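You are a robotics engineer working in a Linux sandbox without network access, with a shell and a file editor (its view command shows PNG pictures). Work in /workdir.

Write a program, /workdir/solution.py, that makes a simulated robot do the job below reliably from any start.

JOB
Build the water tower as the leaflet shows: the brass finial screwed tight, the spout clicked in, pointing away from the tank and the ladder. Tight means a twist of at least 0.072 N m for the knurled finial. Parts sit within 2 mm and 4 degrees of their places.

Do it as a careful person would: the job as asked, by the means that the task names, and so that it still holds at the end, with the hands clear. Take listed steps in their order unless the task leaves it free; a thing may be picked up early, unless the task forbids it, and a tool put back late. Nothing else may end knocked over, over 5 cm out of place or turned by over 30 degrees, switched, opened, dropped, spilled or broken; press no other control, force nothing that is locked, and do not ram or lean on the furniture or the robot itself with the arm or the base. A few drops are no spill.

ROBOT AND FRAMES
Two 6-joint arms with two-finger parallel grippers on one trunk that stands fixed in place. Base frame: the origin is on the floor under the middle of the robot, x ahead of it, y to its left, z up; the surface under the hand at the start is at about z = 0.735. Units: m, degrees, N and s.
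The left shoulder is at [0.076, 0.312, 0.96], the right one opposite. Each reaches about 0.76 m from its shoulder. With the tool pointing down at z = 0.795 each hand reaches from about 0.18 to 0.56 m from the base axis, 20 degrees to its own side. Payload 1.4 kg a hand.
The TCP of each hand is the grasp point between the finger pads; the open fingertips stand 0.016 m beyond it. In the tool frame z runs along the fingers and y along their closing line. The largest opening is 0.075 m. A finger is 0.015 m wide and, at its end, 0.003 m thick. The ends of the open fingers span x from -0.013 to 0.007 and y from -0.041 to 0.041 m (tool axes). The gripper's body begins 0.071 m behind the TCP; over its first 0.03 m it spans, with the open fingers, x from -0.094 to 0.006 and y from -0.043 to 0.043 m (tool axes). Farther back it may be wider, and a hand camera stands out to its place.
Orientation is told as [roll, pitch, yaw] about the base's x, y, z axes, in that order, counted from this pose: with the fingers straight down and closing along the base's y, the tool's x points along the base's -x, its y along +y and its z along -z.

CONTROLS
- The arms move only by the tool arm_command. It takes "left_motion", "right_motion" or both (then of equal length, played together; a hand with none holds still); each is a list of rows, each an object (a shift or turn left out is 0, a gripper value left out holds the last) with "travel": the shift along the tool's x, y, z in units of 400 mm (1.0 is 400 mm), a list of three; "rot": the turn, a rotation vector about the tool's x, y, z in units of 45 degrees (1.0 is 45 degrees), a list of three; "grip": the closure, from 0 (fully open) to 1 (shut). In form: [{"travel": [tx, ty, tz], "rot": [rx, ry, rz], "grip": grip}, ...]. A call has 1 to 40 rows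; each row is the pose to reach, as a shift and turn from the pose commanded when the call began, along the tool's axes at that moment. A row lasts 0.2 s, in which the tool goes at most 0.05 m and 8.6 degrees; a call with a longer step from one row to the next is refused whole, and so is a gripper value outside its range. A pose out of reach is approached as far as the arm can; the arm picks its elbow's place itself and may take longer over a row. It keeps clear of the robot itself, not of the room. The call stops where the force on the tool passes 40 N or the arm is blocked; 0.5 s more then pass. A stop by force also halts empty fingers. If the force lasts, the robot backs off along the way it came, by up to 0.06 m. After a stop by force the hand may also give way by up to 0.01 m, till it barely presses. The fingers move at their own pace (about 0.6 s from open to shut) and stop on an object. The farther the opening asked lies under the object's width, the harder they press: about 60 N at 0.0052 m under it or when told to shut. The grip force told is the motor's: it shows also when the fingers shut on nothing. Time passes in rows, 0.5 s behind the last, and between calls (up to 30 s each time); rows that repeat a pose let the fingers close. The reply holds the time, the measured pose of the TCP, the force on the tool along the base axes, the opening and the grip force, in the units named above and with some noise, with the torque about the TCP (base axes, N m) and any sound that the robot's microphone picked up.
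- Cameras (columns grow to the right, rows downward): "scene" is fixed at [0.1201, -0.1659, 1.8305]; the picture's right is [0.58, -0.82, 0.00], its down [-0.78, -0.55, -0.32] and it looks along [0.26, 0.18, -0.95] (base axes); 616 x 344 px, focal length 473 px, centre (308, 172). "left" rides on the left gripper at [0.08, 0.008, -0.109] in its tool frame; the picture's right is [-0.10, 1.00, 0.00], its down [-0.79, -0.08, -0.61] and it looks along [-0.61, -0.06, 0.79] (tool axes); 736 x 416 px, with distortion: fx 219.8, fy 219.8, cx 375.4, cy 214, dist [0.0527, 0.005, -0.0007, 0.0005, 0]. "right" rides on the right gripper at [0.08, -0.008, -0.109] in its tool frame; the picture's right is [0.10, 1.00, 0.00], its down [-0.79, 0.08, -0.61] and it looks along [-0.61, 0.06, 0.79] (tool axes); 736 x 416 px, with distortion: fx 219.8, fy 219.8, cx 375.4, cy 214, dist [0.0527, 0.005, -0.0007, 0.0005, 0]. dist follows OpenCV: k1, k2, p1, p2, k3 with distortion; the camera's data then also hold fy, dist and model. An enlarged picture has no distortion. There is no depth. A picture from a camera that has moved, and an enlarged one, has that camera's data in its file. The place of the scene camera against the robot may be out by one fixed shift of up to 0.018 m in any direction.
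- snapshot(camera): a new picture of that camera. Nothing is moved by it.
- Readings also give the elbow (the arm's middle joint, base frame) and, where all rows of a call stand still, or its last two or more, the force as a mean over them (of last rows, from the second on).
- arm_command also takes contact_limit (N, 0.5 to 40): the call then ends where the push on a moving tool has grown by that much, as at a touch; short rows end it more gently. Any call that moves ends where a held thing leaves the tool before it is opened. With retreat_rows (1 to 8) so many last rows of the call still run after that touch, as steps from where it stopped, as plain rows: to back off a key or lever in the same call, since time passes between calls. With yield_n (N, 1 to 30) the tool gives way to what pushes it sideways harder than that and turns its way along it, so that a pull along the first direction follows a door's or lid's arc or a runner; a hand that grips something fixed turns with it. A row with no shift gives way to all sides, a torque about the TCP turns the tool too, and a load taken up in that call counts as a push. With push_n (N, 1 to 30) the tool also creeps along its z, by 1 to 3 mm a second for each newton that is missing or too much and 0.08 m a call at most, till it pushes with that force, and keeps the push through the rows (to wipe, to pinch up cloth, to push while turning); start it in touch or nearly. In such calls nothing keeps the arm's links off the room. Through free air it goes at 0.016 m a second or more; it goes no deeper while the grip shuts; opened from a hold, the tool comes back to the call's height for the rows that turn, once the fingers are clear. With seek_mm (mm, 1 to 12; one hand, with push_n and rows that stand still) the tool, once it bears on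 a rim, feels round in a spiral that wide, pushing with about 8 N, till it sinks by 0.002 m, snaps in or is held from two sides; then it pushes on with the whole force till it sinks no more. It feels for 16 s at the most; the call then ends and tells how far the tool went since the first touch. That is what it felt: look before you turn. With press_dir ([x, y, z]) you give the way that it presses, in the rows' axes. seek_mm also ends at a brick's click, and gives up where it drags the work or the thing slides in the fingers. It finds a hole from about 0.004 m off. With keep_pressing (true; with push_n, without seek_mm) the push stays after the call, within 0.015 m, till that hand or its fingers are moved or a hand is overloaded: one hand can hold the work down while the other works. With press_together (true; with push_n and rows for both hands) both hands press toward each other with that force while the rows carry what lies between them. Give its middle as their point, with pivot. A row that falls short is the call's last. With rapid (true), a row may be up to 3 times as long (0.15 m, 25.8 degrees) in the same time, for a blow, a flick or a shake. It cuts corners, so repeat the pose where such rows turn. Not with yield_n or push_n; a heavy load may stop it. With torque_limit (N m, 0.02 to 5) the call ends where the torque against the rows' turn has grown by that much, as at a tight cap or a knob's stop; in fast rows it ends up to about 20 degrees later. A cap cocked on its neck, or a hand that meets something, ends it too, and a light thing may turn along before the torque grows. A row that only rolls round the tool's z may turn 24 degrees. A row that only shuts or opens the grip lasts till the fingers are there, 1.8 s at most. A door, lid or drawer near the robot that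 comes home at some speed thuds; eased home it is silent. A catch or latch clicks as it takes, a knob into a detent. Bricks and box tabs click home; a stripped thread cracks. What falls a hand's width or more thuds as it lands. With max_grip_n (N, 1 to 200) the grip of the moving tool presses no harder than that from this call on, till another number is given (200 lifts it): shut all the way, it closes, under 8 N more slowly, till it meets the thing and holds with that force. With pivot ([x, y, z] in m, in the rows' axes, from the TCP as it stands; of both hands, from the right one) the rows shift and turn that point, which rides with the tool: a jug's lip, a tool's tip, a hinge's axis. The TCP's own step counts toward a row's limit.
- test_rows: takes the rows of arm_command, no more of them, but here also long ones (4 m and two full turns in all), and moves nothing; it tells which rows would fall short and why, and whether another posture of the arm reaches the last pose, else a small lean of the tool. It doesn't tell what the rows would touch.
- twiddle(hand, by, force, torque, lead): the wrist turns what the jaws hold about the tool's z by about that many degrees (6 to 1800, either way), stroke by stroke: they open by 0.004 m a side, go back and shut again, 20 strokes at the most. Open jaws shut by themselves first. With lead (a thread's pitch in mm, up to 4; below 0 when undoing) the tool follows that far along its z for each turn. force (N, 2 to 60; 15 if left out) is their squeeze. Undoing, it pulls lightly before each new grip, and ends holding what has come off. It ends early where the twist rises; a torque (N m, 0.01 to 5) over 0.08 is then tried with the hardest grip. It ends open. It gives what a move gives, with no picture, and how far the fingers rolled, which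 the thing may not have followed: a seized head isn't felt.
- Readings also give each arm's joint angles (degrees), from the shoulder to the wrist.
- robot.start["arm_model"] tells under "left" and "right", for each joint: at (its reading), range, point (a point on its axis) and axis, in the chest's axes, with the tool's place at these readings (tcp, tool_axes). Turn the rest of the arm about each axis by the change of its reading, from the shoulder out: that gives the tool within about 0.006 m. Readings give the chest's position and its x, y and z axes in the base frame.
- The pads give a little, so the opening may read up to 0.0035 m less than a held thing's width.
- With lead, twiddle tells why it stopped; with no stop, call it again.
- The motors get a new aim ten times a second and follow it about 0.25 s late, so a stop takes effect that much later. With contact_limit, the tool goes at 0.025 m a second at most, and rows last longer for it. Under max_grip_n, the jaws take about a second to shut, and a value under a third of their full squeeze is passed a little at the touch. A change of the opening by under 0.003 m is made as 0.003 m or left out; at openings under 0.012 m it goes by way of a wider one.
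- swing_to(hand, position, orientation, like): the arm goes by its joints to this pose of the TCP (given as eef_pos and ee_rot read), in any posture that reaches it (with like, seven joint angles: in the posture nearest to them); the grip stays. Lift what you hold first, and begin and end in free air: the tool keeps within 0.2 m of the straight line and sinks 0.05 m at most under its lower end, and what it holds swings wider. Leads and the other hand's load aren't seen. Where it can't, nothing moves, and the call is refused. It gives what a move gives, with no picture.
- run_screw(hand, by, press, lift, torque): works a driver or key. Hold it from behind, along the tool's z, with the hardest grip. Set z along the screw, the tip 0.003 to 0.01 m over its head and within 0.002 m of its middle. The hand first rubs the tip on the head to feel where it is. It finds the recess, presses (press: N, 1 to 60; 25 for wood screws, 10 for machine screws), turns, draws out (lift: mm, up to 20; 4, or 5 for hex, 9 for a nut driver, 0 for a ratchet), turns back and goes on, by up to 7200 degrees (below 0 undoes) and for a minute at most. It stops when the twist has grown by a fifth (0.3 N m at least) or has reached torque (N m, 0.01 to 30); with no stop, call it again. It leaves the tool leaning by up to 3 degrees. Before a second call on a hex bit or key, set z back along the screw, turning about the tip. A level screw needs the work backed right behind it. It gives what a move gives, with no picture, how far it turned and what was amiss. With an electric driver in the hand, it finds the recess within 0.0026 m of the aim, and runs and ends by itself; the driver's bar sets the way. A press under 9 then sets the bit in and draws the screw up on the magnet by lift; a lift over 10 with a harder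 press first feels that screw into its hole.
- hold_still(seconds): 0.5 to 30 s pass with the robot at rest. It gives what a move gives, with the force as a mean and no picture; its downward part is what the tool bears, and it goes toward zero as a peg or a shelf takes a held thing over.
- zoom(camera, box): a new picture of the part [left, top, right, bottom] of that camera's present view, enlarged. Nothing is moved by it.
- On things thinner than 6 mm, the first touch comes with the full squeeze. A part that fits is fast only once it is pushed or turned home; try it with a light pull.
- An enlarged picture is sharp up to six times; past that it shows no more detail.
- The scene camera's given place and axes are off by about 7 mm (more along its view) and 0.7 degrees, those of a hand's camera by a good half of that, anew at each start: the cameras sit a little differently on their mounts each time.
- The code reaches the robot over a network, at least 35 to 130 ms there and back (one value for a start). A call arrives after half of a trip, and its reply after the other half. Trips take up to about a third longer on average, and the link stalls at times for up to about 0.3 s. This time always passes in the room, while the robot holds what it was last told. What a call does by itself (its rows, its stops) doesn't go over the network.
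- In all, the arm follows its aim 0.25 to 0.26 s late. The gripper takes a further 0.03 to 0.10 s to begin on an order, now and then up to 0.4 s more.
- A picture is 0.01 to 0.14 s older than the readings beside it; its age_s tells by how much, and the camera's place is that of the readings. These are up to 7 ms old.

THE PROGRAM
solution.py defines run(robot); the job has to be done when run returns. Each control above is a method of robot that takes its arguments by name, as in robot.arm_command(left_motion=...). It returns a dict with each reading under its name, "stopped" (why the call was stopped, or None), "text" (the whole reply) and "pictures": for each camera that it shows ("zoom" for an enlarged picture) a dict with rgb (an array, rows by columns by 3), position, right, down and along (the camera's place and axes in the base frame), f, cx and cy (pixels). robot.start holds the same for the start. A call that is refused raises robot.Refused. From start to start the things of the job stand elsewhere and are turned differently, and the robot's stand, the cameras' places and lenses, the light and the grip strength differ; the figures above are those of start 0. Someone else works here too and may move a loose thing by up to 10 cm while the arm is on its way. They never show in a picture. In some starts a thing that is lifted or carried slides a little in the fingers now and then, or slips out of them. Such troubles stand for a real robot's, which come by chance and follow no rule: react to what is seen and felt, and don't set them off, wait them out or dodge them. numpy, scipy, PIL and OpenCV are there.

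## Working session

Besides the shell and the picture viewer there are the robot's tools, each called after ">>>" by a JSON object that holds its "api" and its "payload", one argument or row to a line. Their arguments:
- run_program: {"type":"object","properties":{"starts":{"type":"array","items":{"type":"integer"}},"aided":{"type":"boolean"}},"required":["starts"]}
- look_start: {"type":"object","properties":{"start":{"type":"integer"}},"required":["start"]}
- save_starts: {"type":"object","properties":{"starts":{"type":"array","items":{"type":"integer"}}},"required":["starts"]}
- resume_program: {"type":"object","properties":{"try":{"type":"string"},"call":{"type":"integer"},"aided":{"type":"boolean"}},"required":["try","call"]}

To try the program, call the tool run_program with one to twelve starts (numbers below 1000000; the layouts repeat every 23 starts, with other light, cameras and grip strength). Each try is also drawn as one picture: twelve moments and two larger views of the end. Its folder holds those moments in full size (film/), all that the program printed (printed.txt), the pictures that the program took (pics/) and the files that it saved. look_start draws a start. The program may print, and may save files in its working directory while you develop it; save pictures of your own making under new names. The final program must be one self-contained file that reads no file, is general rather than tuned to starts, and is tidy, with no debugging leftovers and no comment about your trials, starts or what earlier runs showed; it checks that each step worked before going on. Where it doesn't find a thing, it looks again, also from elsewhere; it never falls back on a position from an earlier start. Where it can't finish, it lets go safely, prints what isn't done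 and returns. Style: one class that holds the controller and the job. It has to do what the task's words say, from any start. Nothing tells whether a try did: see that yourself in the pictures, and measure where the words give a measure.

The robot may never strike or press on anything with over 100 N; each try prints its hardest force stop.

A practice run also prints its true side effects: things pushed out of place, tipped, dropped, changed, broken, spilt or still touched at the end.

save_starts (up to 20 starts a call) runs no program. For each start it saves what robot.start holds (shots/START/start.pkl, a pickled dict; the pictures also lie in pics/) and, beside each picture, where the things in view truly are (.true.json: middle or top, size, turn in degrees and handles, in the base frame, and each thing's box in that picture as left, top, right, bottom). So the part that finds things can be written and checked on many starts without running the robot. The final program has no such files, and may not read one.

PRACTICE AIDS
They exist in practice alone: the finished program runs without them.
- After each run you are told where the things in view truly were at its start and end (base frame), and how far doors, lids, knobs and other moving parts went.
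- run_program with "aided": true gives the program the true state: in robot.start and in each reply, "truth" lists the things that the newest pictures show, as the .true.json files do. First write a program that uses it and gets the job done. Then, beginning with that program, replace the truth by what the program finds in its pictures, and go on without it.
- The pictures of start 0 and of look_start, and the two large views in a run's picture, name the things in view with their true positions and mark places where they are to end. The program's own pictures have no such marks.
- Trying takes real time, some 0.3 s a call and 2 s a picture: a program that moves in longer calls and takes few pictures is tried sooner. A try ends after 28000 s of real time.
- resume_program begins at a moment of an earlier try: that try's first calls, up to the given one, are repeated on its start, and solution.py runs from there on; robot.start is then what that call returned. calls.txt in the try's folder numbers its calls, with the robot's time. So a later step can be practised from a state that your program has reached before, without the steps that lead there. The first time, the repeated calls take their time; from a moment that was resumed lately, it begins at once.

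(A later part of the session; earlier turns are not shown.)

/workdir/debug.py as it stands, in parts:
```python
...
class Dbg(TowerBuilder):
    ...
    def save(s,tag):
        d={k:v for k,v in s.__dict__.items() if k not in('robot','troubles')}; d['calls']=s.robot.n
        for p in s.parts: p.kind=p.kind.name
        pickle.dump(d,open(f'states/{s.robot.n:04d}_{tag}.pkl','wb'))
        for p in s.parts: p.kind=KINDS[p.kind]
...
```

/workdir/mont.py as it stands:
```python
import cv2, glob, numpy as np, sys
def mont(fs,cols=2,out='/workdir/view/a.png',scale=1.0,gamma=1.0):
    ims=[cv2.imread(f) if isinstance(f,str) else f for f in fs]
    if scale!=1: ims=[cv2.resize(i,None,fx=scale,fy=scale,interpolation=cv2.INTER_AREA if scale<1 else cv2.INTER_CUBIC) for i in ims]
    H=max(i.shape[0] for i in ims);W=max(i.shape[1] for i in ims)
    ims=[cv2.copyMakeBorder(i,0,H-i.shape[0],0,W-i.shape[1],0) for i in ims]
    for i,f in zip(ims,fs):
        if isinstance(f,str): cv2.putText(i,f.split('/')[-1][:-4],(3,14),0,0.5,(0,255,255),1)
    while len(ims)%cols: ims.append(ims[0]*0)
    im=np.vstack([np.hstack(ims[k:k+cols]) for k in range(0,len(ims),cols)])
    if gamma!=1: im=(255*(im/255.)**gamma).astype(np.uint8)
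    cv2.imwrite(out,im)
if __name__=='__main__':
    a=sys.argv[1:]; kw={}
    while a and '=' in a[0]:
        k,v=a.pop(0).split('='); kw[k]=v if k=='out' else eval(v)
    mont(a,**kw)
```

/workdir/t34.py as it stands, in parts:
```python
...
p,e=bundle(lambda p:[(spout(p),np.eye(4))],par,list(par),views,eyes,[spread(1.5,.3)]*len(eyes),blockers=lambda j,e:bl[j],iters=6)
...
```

>>> {"api": "run_program", "payload": {
  "starts": [52,53,54,55,56,58]
}}

```text
start 52: the program ran to its end; ended at 1529 s after 865 calls; force stops 0; side effects: none; picture: runs/052_start52/film.png
truly, at the start (base frame, m): boarded pipe shaft middle [0.512, 0.101, 0.775], turned 5.0 degrees; timber leg middle [0.49, 0.27, 0.778], turned -90.0 degrees; timber leg middle [0.49, 0.225, 0.778], turned -90.0 degrees; timber leg middle [0.49, 0.18, 0.778], turned -90.0 degrees; timber leg middle [0.49, 0.135, 0.778], turned -90.0 degrees; plank deck middle [0.39, -0.21, 0.751], turned -90.0 degrees; stave tank middle [0.58, -0.311, 0.769], turned -160.0 degrees; conical roof middle [0.413, -0.389, 0.754], turned 58.0 degrees; ladder middle [0.41, 0.28, 0.79], turned -90.0 degrees; knurled finial middle [0.308, -0.363, 0.751], turned -42.0 degrees; filler spout middle [0.564, 0.092, 0.75], turned 113.0 degrees; green club t-shirt middle [0.434, -0.68, 0.765], its own corners (two of the hem, then the upper outer ends) [[0.356, -0.659, 0.737], [0.422, -0.709, 0.74], [0.421, -0.766, 0.736], [0.379, -0.591, 0.736]], the middle of its top edge [0.532, -0.705, 0.744], 18% lying open; tower base middle [0.465, -0.02, 0.822], turned -90.0 degrees; blue project board middle [0.56, -0.02, 0.742], turned -90.0 degrees
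truly, at the end (base frame, m): boarded pipe shaft middle [0.465, -0.02, 0.783], turned -1.0 degrees; timber leg middle [0.444, -0.043, 0.786], turned 0.0 degrees; timber leg middle [0.445, 0.003, 0.786], turned -91.0 degrees; timber leg middle [0.487, -0.044, 0.786], turned -1.0 degrees; timber leg middle [0.487, 0.003, 0.786], turned 180.0 degrees; plank deck middle [0.466, -0.02, 0.821], turned -91.0 degrees; stave tank middle [0.466, -0.02, 0.848], turned -115.0 degrees; conical roof middle [0.466, -0.02, 0.883], turned 139.0 degrees; ladder middle [0.465, -0.079, 0.798], turned -91.0 degrees; knurled finial middle [0.466, -0.02, 0.905], turned 161.0 degrees; filler spout middle [0.467, 0.038, 0.84], turned -90.0 degrees; green club t-shirt middle [0.434, -0.68, 0.765], its own corners (two of the hem, then the upper outer ends) [[0.356, -0.659, 0.737], [0.422, -0.709, 0.74], [0.421, -0.766, 0.736], [0.379, -0.591, 0.736]], the middle of its top edge [0.532, -0.705, 0.744], 18% lying open; blue lead middle [0.59, 0.521, 0.737]
The water tower is built.

start 53: the program ran to its end; ended at 1389 s after 830 calls; force stops 0; side effects: none; picture: runs/052_start53/film.png
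truly, at the start (base frame, m): boarded pipe shaft middle [0.31, 0.153, 0.775], turned 16.0 degrees; timber leg middle [0.44, 0.27, 0.778], turned -90.0 degrees; timber leg middle [0.44, 0.225, 0.778], turned -90.0 degrees; timber leg middle [0.44, 0.18, 0.778], turned -90.0 degrees; timber leg middle [0.44, 0.135, 0.778], turned -90.0 degrees; plank deck middle [0.288, -0.283, 0.751], turned -90.0 degrees; stave tank middle [0.495, -0.168, 0.769], turned -121.0 degrees; conical roof middle [0.381, -0.363, 0.754], turned -70.0 degrees; ladder middle [0.36, 0.28, 0.79], turned -90.0 degrees; knurled finial middle [0.344, -0.277, 0.751], turned -67.0 degrees; filler spout middle [0.294, 0.327, 0.75], turned 55.0 degrees; tower base middle [0.415, -0.02, 0.822], turned -90.0 degrees; green club t-shirt middle [0.383, -0.68, 0.765], its own corners (two of the hem, then the upper outer ends) [[0.306, -0.659, 0.737], [0.372, -0.709, 0.74], [0.371, -0.766, 0.736], [0.328, -0.591, 0.736]], the middle of its top edge [0.482, -0.705, 0.744], 18% lying open; blue project board middle [0.51, -0.02, 0.742], turned -90.0 degrees; blue lead middle [0.54, 0.521, 0.737]
truly, at the end (base frame, m): boarded pipe shaft middle [0.416, -0.02, 0.783], turned -91.0 degrees; timber leg middle [0.394, -0.042, 0.786], turned 179.0 degrees; timber leg middle [0.395, 0.003, 0.786], turned -91.0 degrees; timber leg middle [0.436, -0.044, 0.786], turned -1.0 degrees; timber leg middle [0.437, 0.003, 0.786], turned 178.0 degrees; plank deck middle [0.415, -0.021, 0.821], turned -92.0 degrees; stave tank middle [0.415, -0.021, 0.848], turned -129.0 degrees; conical roof middle [0.416, -0.019, 0.883], turned -19.0 degrees; ladder middle [0.414, -0.079, 0.798], turned -91.0 degrees; knurled finial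 middle [0.415, -0.02, 0.905], turned -175.0 degrees; filler spout middle [0.417, 0.037, 0.84], turned -91.0 degrees; green club t-shirt middle [0.383, -0.68, 0.765], its own corners (two of the hem, then the upper outer ends) [[0.306, -0.659, 0.737], [0.372, -0.709, 0.74], [0.371, -0.766, 0.736], [0.328, -0.591, 0.736]], the middle of its top edge [0.482, -0.705, 0.744], 18% lying open; blue lead middle [0.54, 0.521, 0.737]; blue plug middle [0.52, 0.674, 0.741], turned 180.0 degrees
Setback: the deck does not slide down the rod
The water tower is built.

start 54: the program ran to its end; ended at 1551 s after 900 calls; force stops 0; side effects: none; picture: runs/052_start54/film.png
truly, at the start (base frame, m): boarded pipe shaft middle [0.383, 0.153, 0.775], turned 89.0 degrees; timber leg middle [0.49, 0.27, 0.778], turned -90.0 degrees; timber leg middle [0.49, 0.225, 0.778], turned -90.0 degrees; timber leg middle [0.49, 0.18, 0.778], turned -90.0 degrees; timber leg middle [0.49, 0.135, 0.778], turned -90.0 degrees; plank deck middle [0.342, -0.183, 0.751], turned 51.0 degrees; stave tank middle [0.341, -0.35, 0.769], turned 3.0 degrees; conical roof middle [0.581, -0.291, 0.754], turned 116.0 degrees; ladder middle [0.41, 0.28, 0.79], turned -90.0 degrees; knurled finial middle [0.583, -0.165, 0.751], turned 69.0 degrees; filler spout middle [0.332, -0.014, 0.75], turned 127.0 degrees; green club t-shirt middle [0.434, -0.68, 0.765], its own corners (two of the hem, then the upper outer ends) [[0.356, -0.659, 0.737], [0.422, -0.709, 0.74], [0.421, -0.766, 0.736], [0.379, -0.591, 0.736]], the middle of its top edge [0.532, -0.705, 0.744], 18% lying open; blue lead middle [0.59, 0.521, 0.737]
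truly, at the end (base frame, m): boarded pipe shaft middle [0.466, -0.02, 0.783], turned 0.0 degrees; timber leg middle [0.445, -0.042, 0.786], turned 0.0 degrees; timber leg middle [0.445, 0.004, 0.786], turned -91.0 degrees; timber leg middle [0.487, 0.003, 0.786], turned -180.0 degrees; plank deck middle [0.465, -0.019, 0.821], turned -91.0 degrees; stave tank middle [0.466, -0.02, 0.848], turned -34.0 degrees; conical roof middle [0.467, -0.02, 0.883], turned 153.0 degrees; ladder middle [0.466, -0.078, 0.798], turned -89.0 degrees; knurled finial middle [0.466, -0.019, 0.905], turned 112.0 degrees; filler spout middle [0.466, 0.039, 0.84], turned -90.0 degrees; green club t-shirt middle [0.434, -0.68, 0.765], its own corners (two of the hem, then the upper outer ends) [[0.356, -0.659, 0.737], [0.422, -0.709, 0.74], [0.421, -0.766, 0.736], [0.379, -0.591, 0.736]], the middle of its top edge [0.532, -0.705, 0.744], 18% lying open; blue lead middle [0.59, 0.521, 0.737]
The water tower is built.

start 55: the program ran to its end; ended at 1413 s after 816 calls; force stops 0; side effects: none; picture: runs/052_start55/film.png
truly, at the start (base frame, m): boarded pipe shaft middle [0.303, -0.146, 0.775], turned -19.0 degrees; timber leg middle [0.49, 0.27, 0.778], turned -90.0 degrees; timber leg middle [0.49, 0.225, 0.778], turned -90.0 degrees; timber leg middle [0.49, 0.18, 0.778], turned -90.0 degrees; timber leg middle [0.49, 0.135, 0.778], turned -90.0 degrees; plank deck middle [0.346, -0.369, 0.751], turned 105.0 degrees; stave tank middle [0.516, -0.297, 0.769], turned 0.0 degrees; conical roof middle [0.412, -0.175, 0.754], turned -122.0 degrees; ladder middle [0.41, 0.28, 0.79], turned -90.0 degrees; knurled finial middle [0.506, -0.373, 0.751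], turned 129.0 degrees; filler spout middle [0.578, 0.135, 0.75], turned 20.0 degrees; tower base middle [0.465, -0.02, 0.822], turned -90.0 degrees; blue project board middle [0.56, -0.02, 0.742], turned -90.0 degrees; blue lead middle [0.59, 0.521, 0.737]; water tower leaflet middle [0.717, -0.02, 0.877], turned -90.0 degrees; blue plug middle [0.57, 0.674, 0.741], turned 180.0 degrees
truly, at the end (base frame, m): boarded pipe shaft middle [0.466, -0.02, 0.783], turned 90.0 degrees; timber leg middle [0.444, -0.043, 0.786], turned 0.0 degrees; timber leg middle [0.444, 0.003, 0.786], turned -90.0 degrees; timber leg middle [0.487, -0.043, 0.786], turned 0.0 degrees; timber leg middle [0.487, 0.003, 0.786], turned 180.0 degrees; plank deck middle [0.466, -0.02, 0.821], turned -91.0 degrees; stave tank middle [0.466, -0.021, 0.848], turned 45.0 degrees; conical roof middle [0.465, -0.02, 0.883], turned -70.0 degrees; ladder middle [0.466, -0.079, 0.798], turned -90.0 degrees; knurled finial middle [0.466, -0.02, 0.905], turned -121.0 degrees; filler spout middle [0.466, 0.038, 0.84], turned -90.0 degrees; green club t-shirt middle [0.433, -0.68, 0.765], its own corners (two of the hem, then the upper outer ends) [[0.356, -0.659, 0.737], [0.422, -0.709, 0.74], [0.421, -0.766, 0.736], [0.378, -0.591, 0.736]], the middle of its top edge [0.532, -0.705, 0.744], 18% lying open; blue lead middle [0.59, 0.521, 0.737]
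The water tower is built.

start 56: the program ran to its end; ended at 1396 s after 788 calls; force stops 0; side effects: none; picture: runs/052_start56/film.png
truly, at the start (base frame, m): boarded pipe shaft middle [0.45, 0.272, 0.766], turned -169.0 degrees; timber leg middle [0.49, 0.17, 0.778], turned -90.0 degrees; timber leg middle [0.49, 0.125, 0.778], turned -90.0 degrees; timber leg middle [0.49, 0.08, 0.778], turned -90.0 degrees; timber leg middle [0.49, 0.035, 0.778], turned -90.0 degrees; plank deck middle [0.349, -0.3, 0.751], turned 58.0 degrees; stave tank middle [0.5, -0.285, 0.769], turned -90.0 degrees; conical roof middle [0.556, -0.377, 0.754], turned 158.0 degrees; ladder middle [0.41, 0.18, 0.79], turned -90.0 degrees; knurled finial middle [0.328, -0.431, 0.751], turned 162.0 degrees; filler spout middle [0.329, -0.141, 0.75], turned 179.0 degrees; tower base middle [0.465, -0.12, 0.822], turned -90.0 degrees; blue project board middle [0.56, -0.12, 0.742], turned -90.0 degrees; blue lead middle [0.59, 0.421, 0.737]; water tower leaflet middle [0.717, -0.12, 0.877], turned -90.0 degrees
truly, at the end (base frame, m): boarded pipe shaft middle [0.465, -0.12, 0.783], turned -90.0 degrees; timber leg middle [0.444, -0.142, 0.786], turned 0.0 degrees; timber leg middle [0.444, -0.096, 0.786], turned -90.0 degrees; timber leg middle [0.486, -0.143, 0.786], turned 0.0 degrees; timber leg middle [0.486, -0.097, 0.786], turned -180.0 degrees; plank deck middle [0.465, -0.12, 0.821], turned -91.0 degrees; stave tank middle [0.465, -0.119, 0.848], turned -98.0 degrees; conical roof middle [0.466, -0.119, 0.883], turned 153.0 degrees; ladder middle [0.465, -0.179, 0.798], turned -89.0 degrees; knurled finial middle [0.465, -0.12, 0.905], turned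 45.0 degrees; filler spout middle [0.466, -0.062, 0.84], turned -91.0 degrees; blue plug middle [0.57, 0.575, 0.741], turned -180.0 degrees; blue lead middle [0.59, 0.421, 0.737]; green club t-shirt middle [0.434, -0.78, 0.765], its own corners (two of the hem, then the upper outer ends) [[0.356, -0.759, 0.737], [0.423, -0.809, 0.74], [0.421, -0.866, 0.736], [0.379, -0.691, 0.736]], the middle of its top edge [0.532, -0.805, 0.744], 18% lying open
The water tower is built.

start 58: the program ran to its end; ended at 1561 s after 917 calls; force stops 0; side effects: none; picture: runs/052_start58/film.png
truly, at the start (base frame, m): boarded pipe shaft middle [0.384, 0.255, 0.775], turned 33.0 degrees; timber leg middle [0.49, 0.17, 0.778], turned -90.0 degrees; timber leg middle [0.49, 0.125, 0.778], turned -90.0 degrees; timber leg middle [0.49, 0.08, 0.778], turned -90.0 degrees; timber leg middle [0.49, 0.035, 0.778], turned -90.0 degrees; plank deck middle [0.335, -0.465, 0.751], turned 116.0 degrees; stave tank middle [0.502, -0.346, 0.769], turned 113.0 degrees; conical roof middle [0.548, -0.437, 0.754], turned 38.0 degrees; ladder middle [0.41, 0.18, 0.79], turned -90.0 degrees; knurled finial middle [0.314, -0.367, 0.751], turned -79.0 degrees; filler spout middle [0.351, 0.052, 0.75], turned 148.0 degrees; blue plug middle [0.57, 0.574, 0.741], turned 180.0 degrees; blue lead middle [0.59, 0.421, 0.737]; green club t-shirt middle [0.433, -0.78, 0.765], its own corners (two of the hem, then the upper outer ends) [[0.356, -0.759, 0.737], [0.422, -0.809, 0.74], [0.421, -0.866, 0.736], [0.378, -0.691, 0.736]], the middle of its top edge [0.532, -0.805, 0.744], 18% lying open
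truly, at the end (base frame, m): boarded pipe shaft middle [0.466, -0.12, 0.783], turned -90.0 degrees; timber leg middle [0.445, -0.143, 0.786], turned 0.0 degrees; timber leg middle [0.445, -0.097, 0.786], turned -90.0 degrees; timber leg middle [0.487, -0.144, 0.786], turned 0.0 degrees; timber leg middle [0.487, -0.098, 0.786], turned -180.0 degrees; plank deck middle [0.466, -0.121, 0.821], turned -91.0 degrees; stave tank middle [0.466, -0.121, 0.848], turned 124.0 degrees; conical roof middle [0.466, -0.12, 0.883], turned 74.0 degrees; ladder middle [0.466, -0.179, 0.798], turned -92.0 degrees; knurled finial middle [0.466, -0.12, 0.905], turned 154.0 degrees; filler spout middle [0.467, -0.063, 0.84], turned -90.0 degrees; blue plug middle [0.57, 0.574, 0.741], turned 180.0 degrees; blue lead middle [0.59, 0.421, 0.737]; green club t-shirt middle [0.433, -0.78, 0.765], its own corners (two of the hem, then the upper outer ends) [[0.356, -0.759, 0.737], [0.422, -0.809, 0.74], [0.421, -0.866, 0.736], [0.378, -0.691, 0.736]], the middle of its top edge [0.532, -0.805, 0.744], 18% lying open
The water tower is built.
```

>>> {"api": "run_program", "payload": {
  "starts": [59,60,62,64]
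}}

```text
start 59: the program ran to its end; ended at 1532 s after 840 calls; force stops 0; side effects: none; picture: runs/053_start59/film.png
truly, at the start (base frame, m): boarded pipe shaft middle [0.546, 0.016, 0.775], turned 76.0 degrees; timber leg middle [0.49, 0.27, 0.778], turned -90.0 degrees; timber leg middle [0.49, 0.225, 0.778], turned -90.0 degrees; timber leg middle [0.49, 0.18, 0.778], turned -90.0 degrees; timber leg middle [0.49, 0.135, 0.778], turned -90.0 degrees; plank deck middle [0.39, -0.326, 0.751], turned -3.0 degrees; stave tank middle [0.495, -0.244, 0.769], turned 28.0 degrees; conical roof middle [0.316, -0.193, 0.754], turned -119.0 degrees; ladder middle [0.41, 0.28, 0.79], turned -90.0 degrees; knurled finial middle [0.484, -0.352, 0.751], turned -150.0 degrees; filler spout middle [0.304, -0.064, 0.75], turned -120.0 degrees; tower base middle [0.465, -0.02, 0.822], turned -90.0 degrees; blue project board middle [0.56, -0.02, 0.742], turned -90.0 degrees; blue lead middle [0.59, 0.521, 0.737]; blue plug middle [0.57, 0.674, 0.741], turned 180.0 degrees
truly, at the end (base frame, m): boarded pipe shaft middle [0.465, -0.019, 0.783], turned 90.0 degrees; timber leg middle [0.444, -0.042, 0.786], turned -1.0 degrees; timber leg middle [0.445, 0.004, 0.786], turned -90.0 degrees; timber leg middle [0.486, -0.043, 0.786], turned -1.0 degrees; timber leg middle [0.487, 0.003, 0.786], turned 180.0 degrees; plank deck middle [0.465, -0.019, 0.821], turned -92.0 degrees; stave tank middle [0.466, -0.019, 0.848], turned 42.0 degrees; conical roof middle [0.465, -0.019, 0.883], turned 180.0 degrees; ladder middle [0.465, -0.078, 0.798], turned -90.0 degrees; knurled finial middle [0.465, -0.019, 0.905], turned -120.0 degrees;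 filler spout middle [0.467, 0.039, 0.84], turned -92.0 degrees; green club t-shirt middle [0.433, -0.68, 0.765], its own corners (two of the hem, then the upper outer ends) [[0.356, -0.659, 0.737], [0.422, -0.709, 0.74], [0.421, -0.766, 0.736], [0.378, -0.591, 0.736]], the middle of its top edge [0.532, -0.705, 0.744], 18% lying open; blue lead middle [0.59, 0.521, 0.737]
The water tower is built.

start 60: the program ran to its end; ended at 1405 s after 821 calls; force stops 0; side effects: none; picture: runs/053_start60/film.png
truly, at the start (base frame, m): boarded pipe shaft middle [0.325, 0.043, 0.775], turned 30.0 degrees; timber leg middle [0.49, 0.27, 0.778], turned -90.0 degrees; timber leg middle [0.49, 0.225, 0.778], turned -90.0 degrees; timber leg middle [0.49, 0.18, 0.778], turned -90.0 degrees; timber leg middle [0.49, 0.135, 0.778], turned -90.0 degrees; plank deck middle [0.359, -0.218, 0.751], turned -170.0 degrees; stave tank middle [0.328, -0.349, 0.769], turned 41.0 degrees; conical roof middle [0.557, -0.265, 0.754], turned -58.0 degrees; ladder middle [0.41, 0.28, 0.79], turned -90.0 degrees; knurled finial middle [0.443, -0.224, 0.751], turned -137.0 degrees; filler spout middle [0.377, 0.146, 0.75], turned 6.0 degrees; tower base middle [0.465, -0.02, 0.822], turned -90.0 degrees; blue project board middle [0.56, -0.02, 0.742], turned -90.0 degrees; blue lead middle [0.59, 0.521, 0.737]; blue plug middle [0.57, 0.675, 0.741], turned -180.0 degrees
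truly, at the end (base frame, m): boarded pipe shaft middle [0.466, -0.019, 0.783], turned -90.0 degrees; timber leg middle [0.445, -0.042, 0.786], turned 0.0 degrees; timber leg middle [0.445, 0.004, 0.786], turned -91.0 degrees; timber leg middle [0.487, -0.043, 0.786], turned 0.0 degrees; timber leg middle [0.487, 0.004, 0.786], turned 180.0 degrees; plank deck middle [0.466, -0.019, 0.821], turned -91.0 degrees; stave tank middle [0.466, -0.019, 0.848], turned 141.0 degrees; conical roof middle [0.466, -0.02, 0.883], turned -18.0 degrees; ladder middle [0.466, -0.078, 0.798], turned -90.0 degrees; knurled finial middle [0.466, -0.019, 0.905], turned -121.0 degrees; filler spout middle [0.467, 0.039, 0.84], turned -90.0 degrees; green club t-shirt middle [0.434, -0.68, 0.765], its own corners (two of the hem, then the upper outer ends) [[0.356, -0.659, 0.737], [0.422, -0.709, 0.74], [0.421, -0.766, 0.736], [0.379, -0.591, 0.736]], the middle of its top edge [0.532, -0.705, 0.744], 18% lying open; blue lead middle [0.59, 0.521, 0.737]
The water tower is built.

start 62: the program ran to its end; ended at 1519 s after 843 calls; force stops 0; side effects: none; picture: runs/053_start62/film.png
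truly, at the start (base frame, m): boarded pipe shaft middle [0.303, 0.044, 0.775], turned -148.0 degrees; timber leg middle [0.44, 0.22, 0.778], turned -90.0 degrees; timber leg middle [0.44, 0.175, 0.778], turned -90.0 degrees; timber leg middle [0.44, 0.13, 0.778], turned -90.0 degrees; timber leg middle [0.44, 0.085, 0.778], turned -90.0 degrees; plank deck middle [0.377, -0.438, 0.751], turned 159.0 degrees; stave tank middle [0.421, -0.278, 0.769], turned 41.0 degrees; conical roof middle [0.296, -0.234, 0.754], turned -122.0 degrees; ladder middle [0.36, 0.23, 0.79], turned -90.0 degrees; knurled finial middle [0.399, -0.219, 0.751], turned 97.0 degrees; filler spout middle [0.328, -0.061, 0.75], turned 34.0 degrees; tower base middle [0.415, -0.07, 0.822], turned -90.0 degrees; blue project board middle [0.51, -0.07, 0.742], turned -90.0 degrees; water tower leaflet middle [0.667, -0.07, 0.877], turned -90.0 degrees; blue lead middle [0.54, 0.471, 0.737]
truly, at the end (base frame, m): boarded pipe shaft middle [0.416, -0.069, 0.783], turned 90.0 degrees; timber leg middle [0.395, -0.092, 0.786], turned -1.0 degrees; timber leg middle [0.395, -0.046, 0.786], turned -90.0 degrees; timber leg middle [0.437, -0.093, 0.786], turned 0.0 degrees; timber leg middle [0.437, -0.047, 0.786], turned 180.0 degrees; plank deck middle [0.416, -0.069, 0.821], turned -92.0 degrees; stave tank middle [0.416, -0.069, 0.848], turned 34.0 degrees; conical roof middle [0.415, -0.07, 0.883], turned -155.0 degrees; ladder middle [0.416, -0.128, 0.798], turned -91.0 degrees; knurled finial middle [0.416, -0.069, 0.905], turned 105.0 degrees; filler spout middle [0.418, -0.011, 0.84], turned -92.0 degrees; green club t-shirt middle [0.383, -0.73, 0.765], its own corners (two of the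 hem, then the upper outer ends) [[0.306, -0.709, 0.737], [0.372, -0.759, 0.74], [0.371, -0.816, 0.736], [0.328, -0.641, 0.736]], the middle of its top edge [0.482, -0.755, 0.744], 18% lying open; blue lead middle [0.54, 0.471, 0.737]; blue plug middle [0.52, 0.624, 0.741], turned 180.0 degrees; blue plug middle [0.56, 0.624, 0.741], turned -180.0 degrees
Setback: the deck does not slide down the rod
The water tower is built.

start 64: the program ran to its end; ended at 1407 s after 786 calls; force stops 0; side effects: none; picture: runs/053_start64/film.png
truly, at the start (base frame, m): boarded pipe shaft middle [0.317, 0.155, 0.775], turned -157.0 degrees; timber leg middle [0.49, 0.27, 0.778], turned -90.0 degrees; timber leg middle [0.49, 0.225, 0.778], turned -90.0 degrees; timber leg middle [0.49, 0.18, 0.778], turned -90.0 degrees; timber leg middle [0.49, 0.135, 0.778], turned -90.0 degrees; plank deck middle [0.322, -0.189, 0.751], turned 98.0 degrees; stave tank middle [0.458, -0.193, 0.769], turned -16.0 degrees; conical roof middle [0.544, -0.345, 0.754], turned -117.0 degrees; ladder middle [0.41, 0.28, 0.79], turned -90.0 degrees; knurled finial middle [0.413, -0.361, 0.751], turned -98.0 degrees; filler spout middle [0.424, 0.333, 0.75], turned -145.0 degrees; green club t-shirt middle [0.433, -0.68, 0.765], its own corners (two of the hem, then the upper outer ends) [[0.356, -0.659, 0.737], [0.422, -0.709, 0.74], [0.421, -0.766, 0.736], [0.378, -0.591, 0.736]], the middle of its top edge [0.532, -0.705, 0.744], 18% lying open; tower base middle [0.465, -0.02, 0.822], turned -90.0 degrees; blue project board middle [0.56, -0.02, 0.742], turned -90.0 degrees
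truly, at the end (base frame, m): boarded pipe shaft middle [0.465, -0.021, 0.783], turned 90.0 degrees; timber leg middle [0.444, -0.043, 0.786], turned -91.0 degrees; timber leg middle [0.445, 0.003, 0.786], turned -91.0 degrees; timber leg middle [0.486, -0.044, 0.786], turned -1.0 degrees; timber leg middle [0.487, 0.003, 0.786], turned 178.0 degrees; plank deck middle [0.465, -0.02, 0.821], turned -91.0 degrees; stave tank middle [0.465, -0.021, 0.848], turned -22.0 degrees; conical roof middle [0.465, -0.02, 0.883], turned -120.0 degrees; ladder middle [0.465, -0.079, 0.798], turned -91.0 degrees; knurled finial middle [0.466, -0.02, 0.905], turned -170.0 degrees; filler spout middle [0.466, 0.038, 0.84], turned -90.0 degrees; green club t-shirt middle [0.433, -0.68, 0.765], its own corners (two of the hem, then the upper outer ends) [[0.356, -0.659, 0.737], [0.422, -0.709, 0.74], [0.421, -0.766, 0.736], [0.378, -0.591, 0.736]], the middle of its top edge [0.532, -0.705, 0.744], 18% lying open; blue lead middle [0.59, 0.521, 0.737]
The water tower is built.
```

```bash
cd /workdir && cmp solution.py runs/053_start64/solution.py && echo same; grep -n "print(" solution.py; grep -niE "trial|start [0-9]|debug|todo|earlier run" solution.py | head; python3 -c "
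from PIL import Image
im=Image.open('runs/052_start54/film.png'); w,h=im.size; im.crop((0,int(h*0.6),w,h)).save('view/end54.png')"
```

```text
same
2320:            print(f"Setback: {trouble}")
2361:        print("Not done: " + ", ".join(missing) if missing else "The water tower is built.")
```

View /workdir/runs/052_start54/film.png

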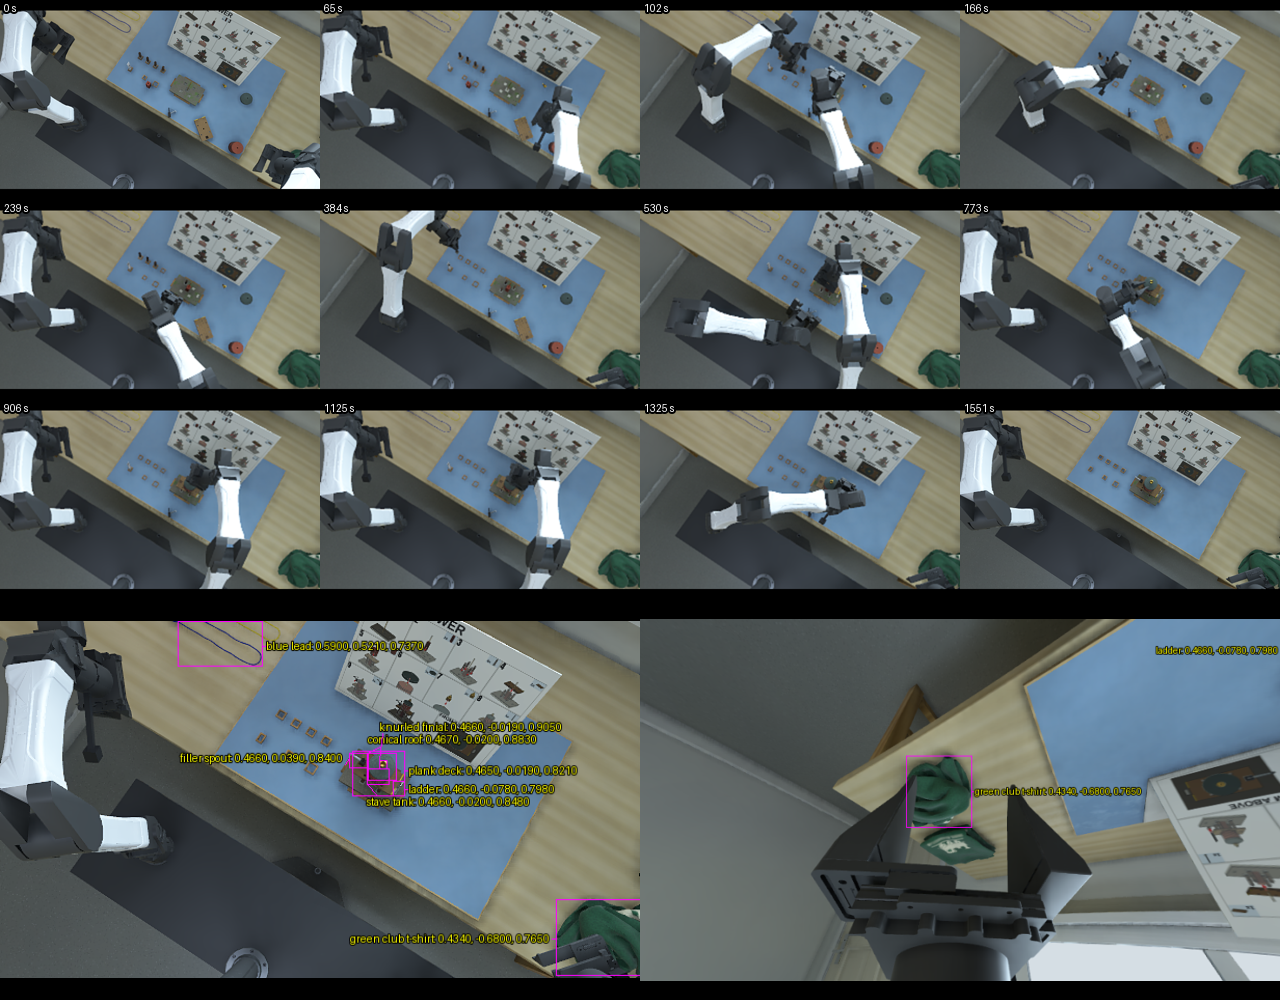

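```bash
cd /workdir && d=runs/052_start54; awk '$2>395 && $2<500 && $4=="zoom"' $d/calls.txt | tr '\n' ';'; echo; python3 - <<'EOF'
import glob,os
d='/workdir/runs/052_start54'
calls=[l.split() for l in open(d+'/calls.txt')]
pics=sorted(p for p in glob.glob(d+'/pics/*') if p.endswith(('.png','.jpg')))
z=[p for p in pics if 'zoom' in os.path.basename(p)]
zc=[c for c in calls if len(c)>3 and c[3]=='zoom']
print(len(pics),len(z),len(zc),[os.path.basename(p) for p in pics[:6]])
sel=[p for p,c in zip(z,zc) if 410<float(c[1])<480][:6]+z[-3:]
os.system('python3 mont.py cols=3 '+' '.join(sel))
EOF
```

```text
273 401.2 s zoom;276 403.9 s zoom;277 404.2 s zoom;284 413.1 s zoom;289 417.8 s zoom;290 418.0 s zoom;294 428.7 s zoom;298 436.0 s zoom;302 440.1 s zoom;306 444.5 s zoom;310 451.1 s zoom;313 454.0 s zoom;322 461.9 s zoom;327 471.9 s zoom;331 475.5 s zoom;334 478.7 s zoom;338 483.5 s zoom;343 493.6 s zoom;
267 205 205 ['000_left.png', '000_right.png', '000_scene.png', '006_zoom.png', '007_right.png', '008_right.png']
```

View /workdir/view/a.png

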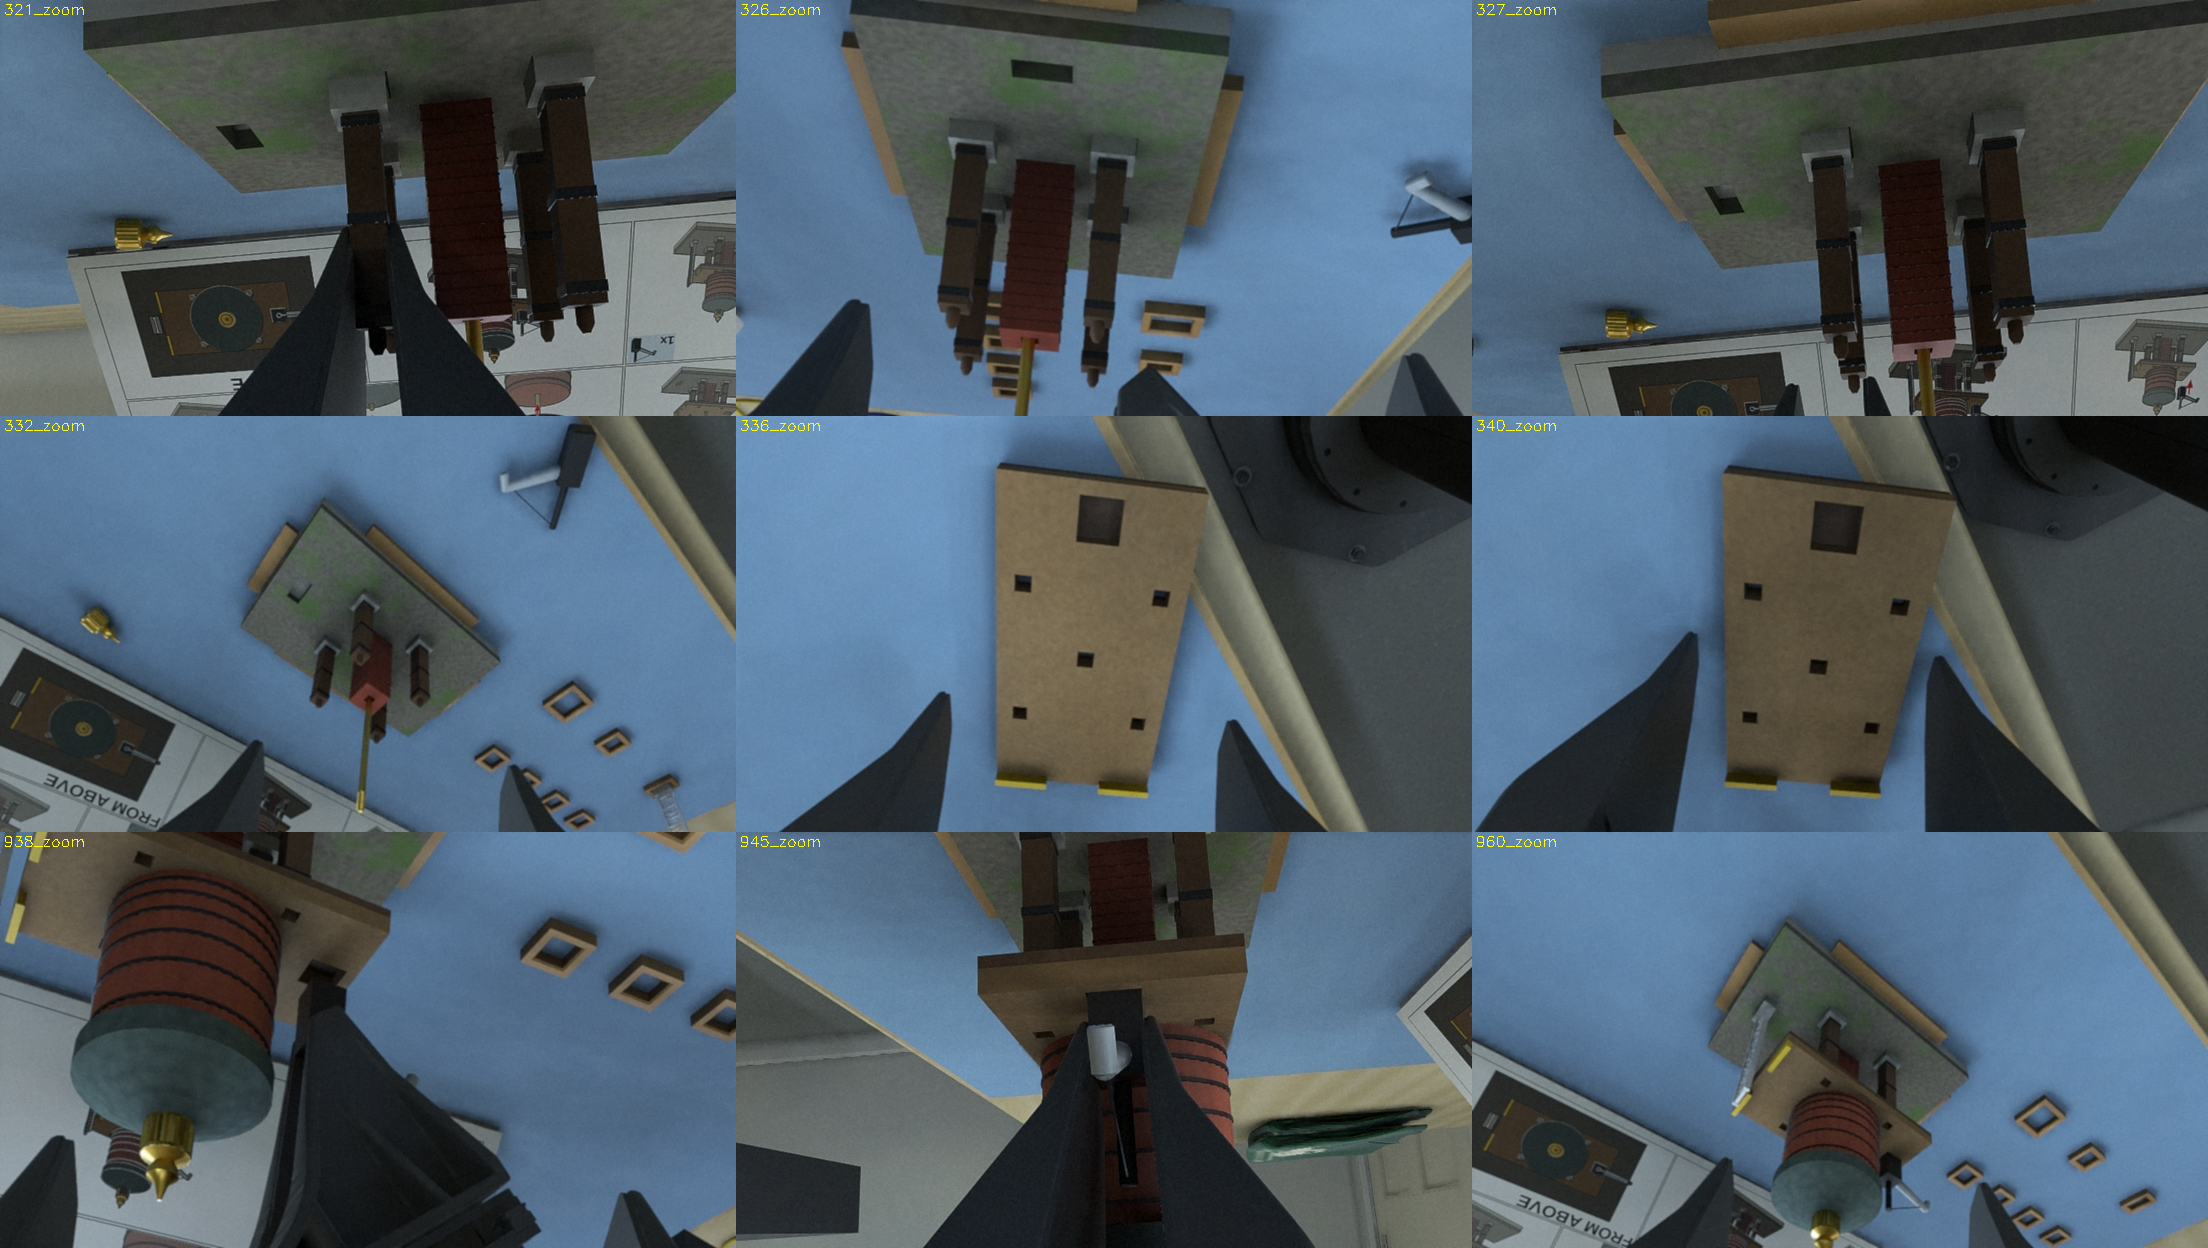

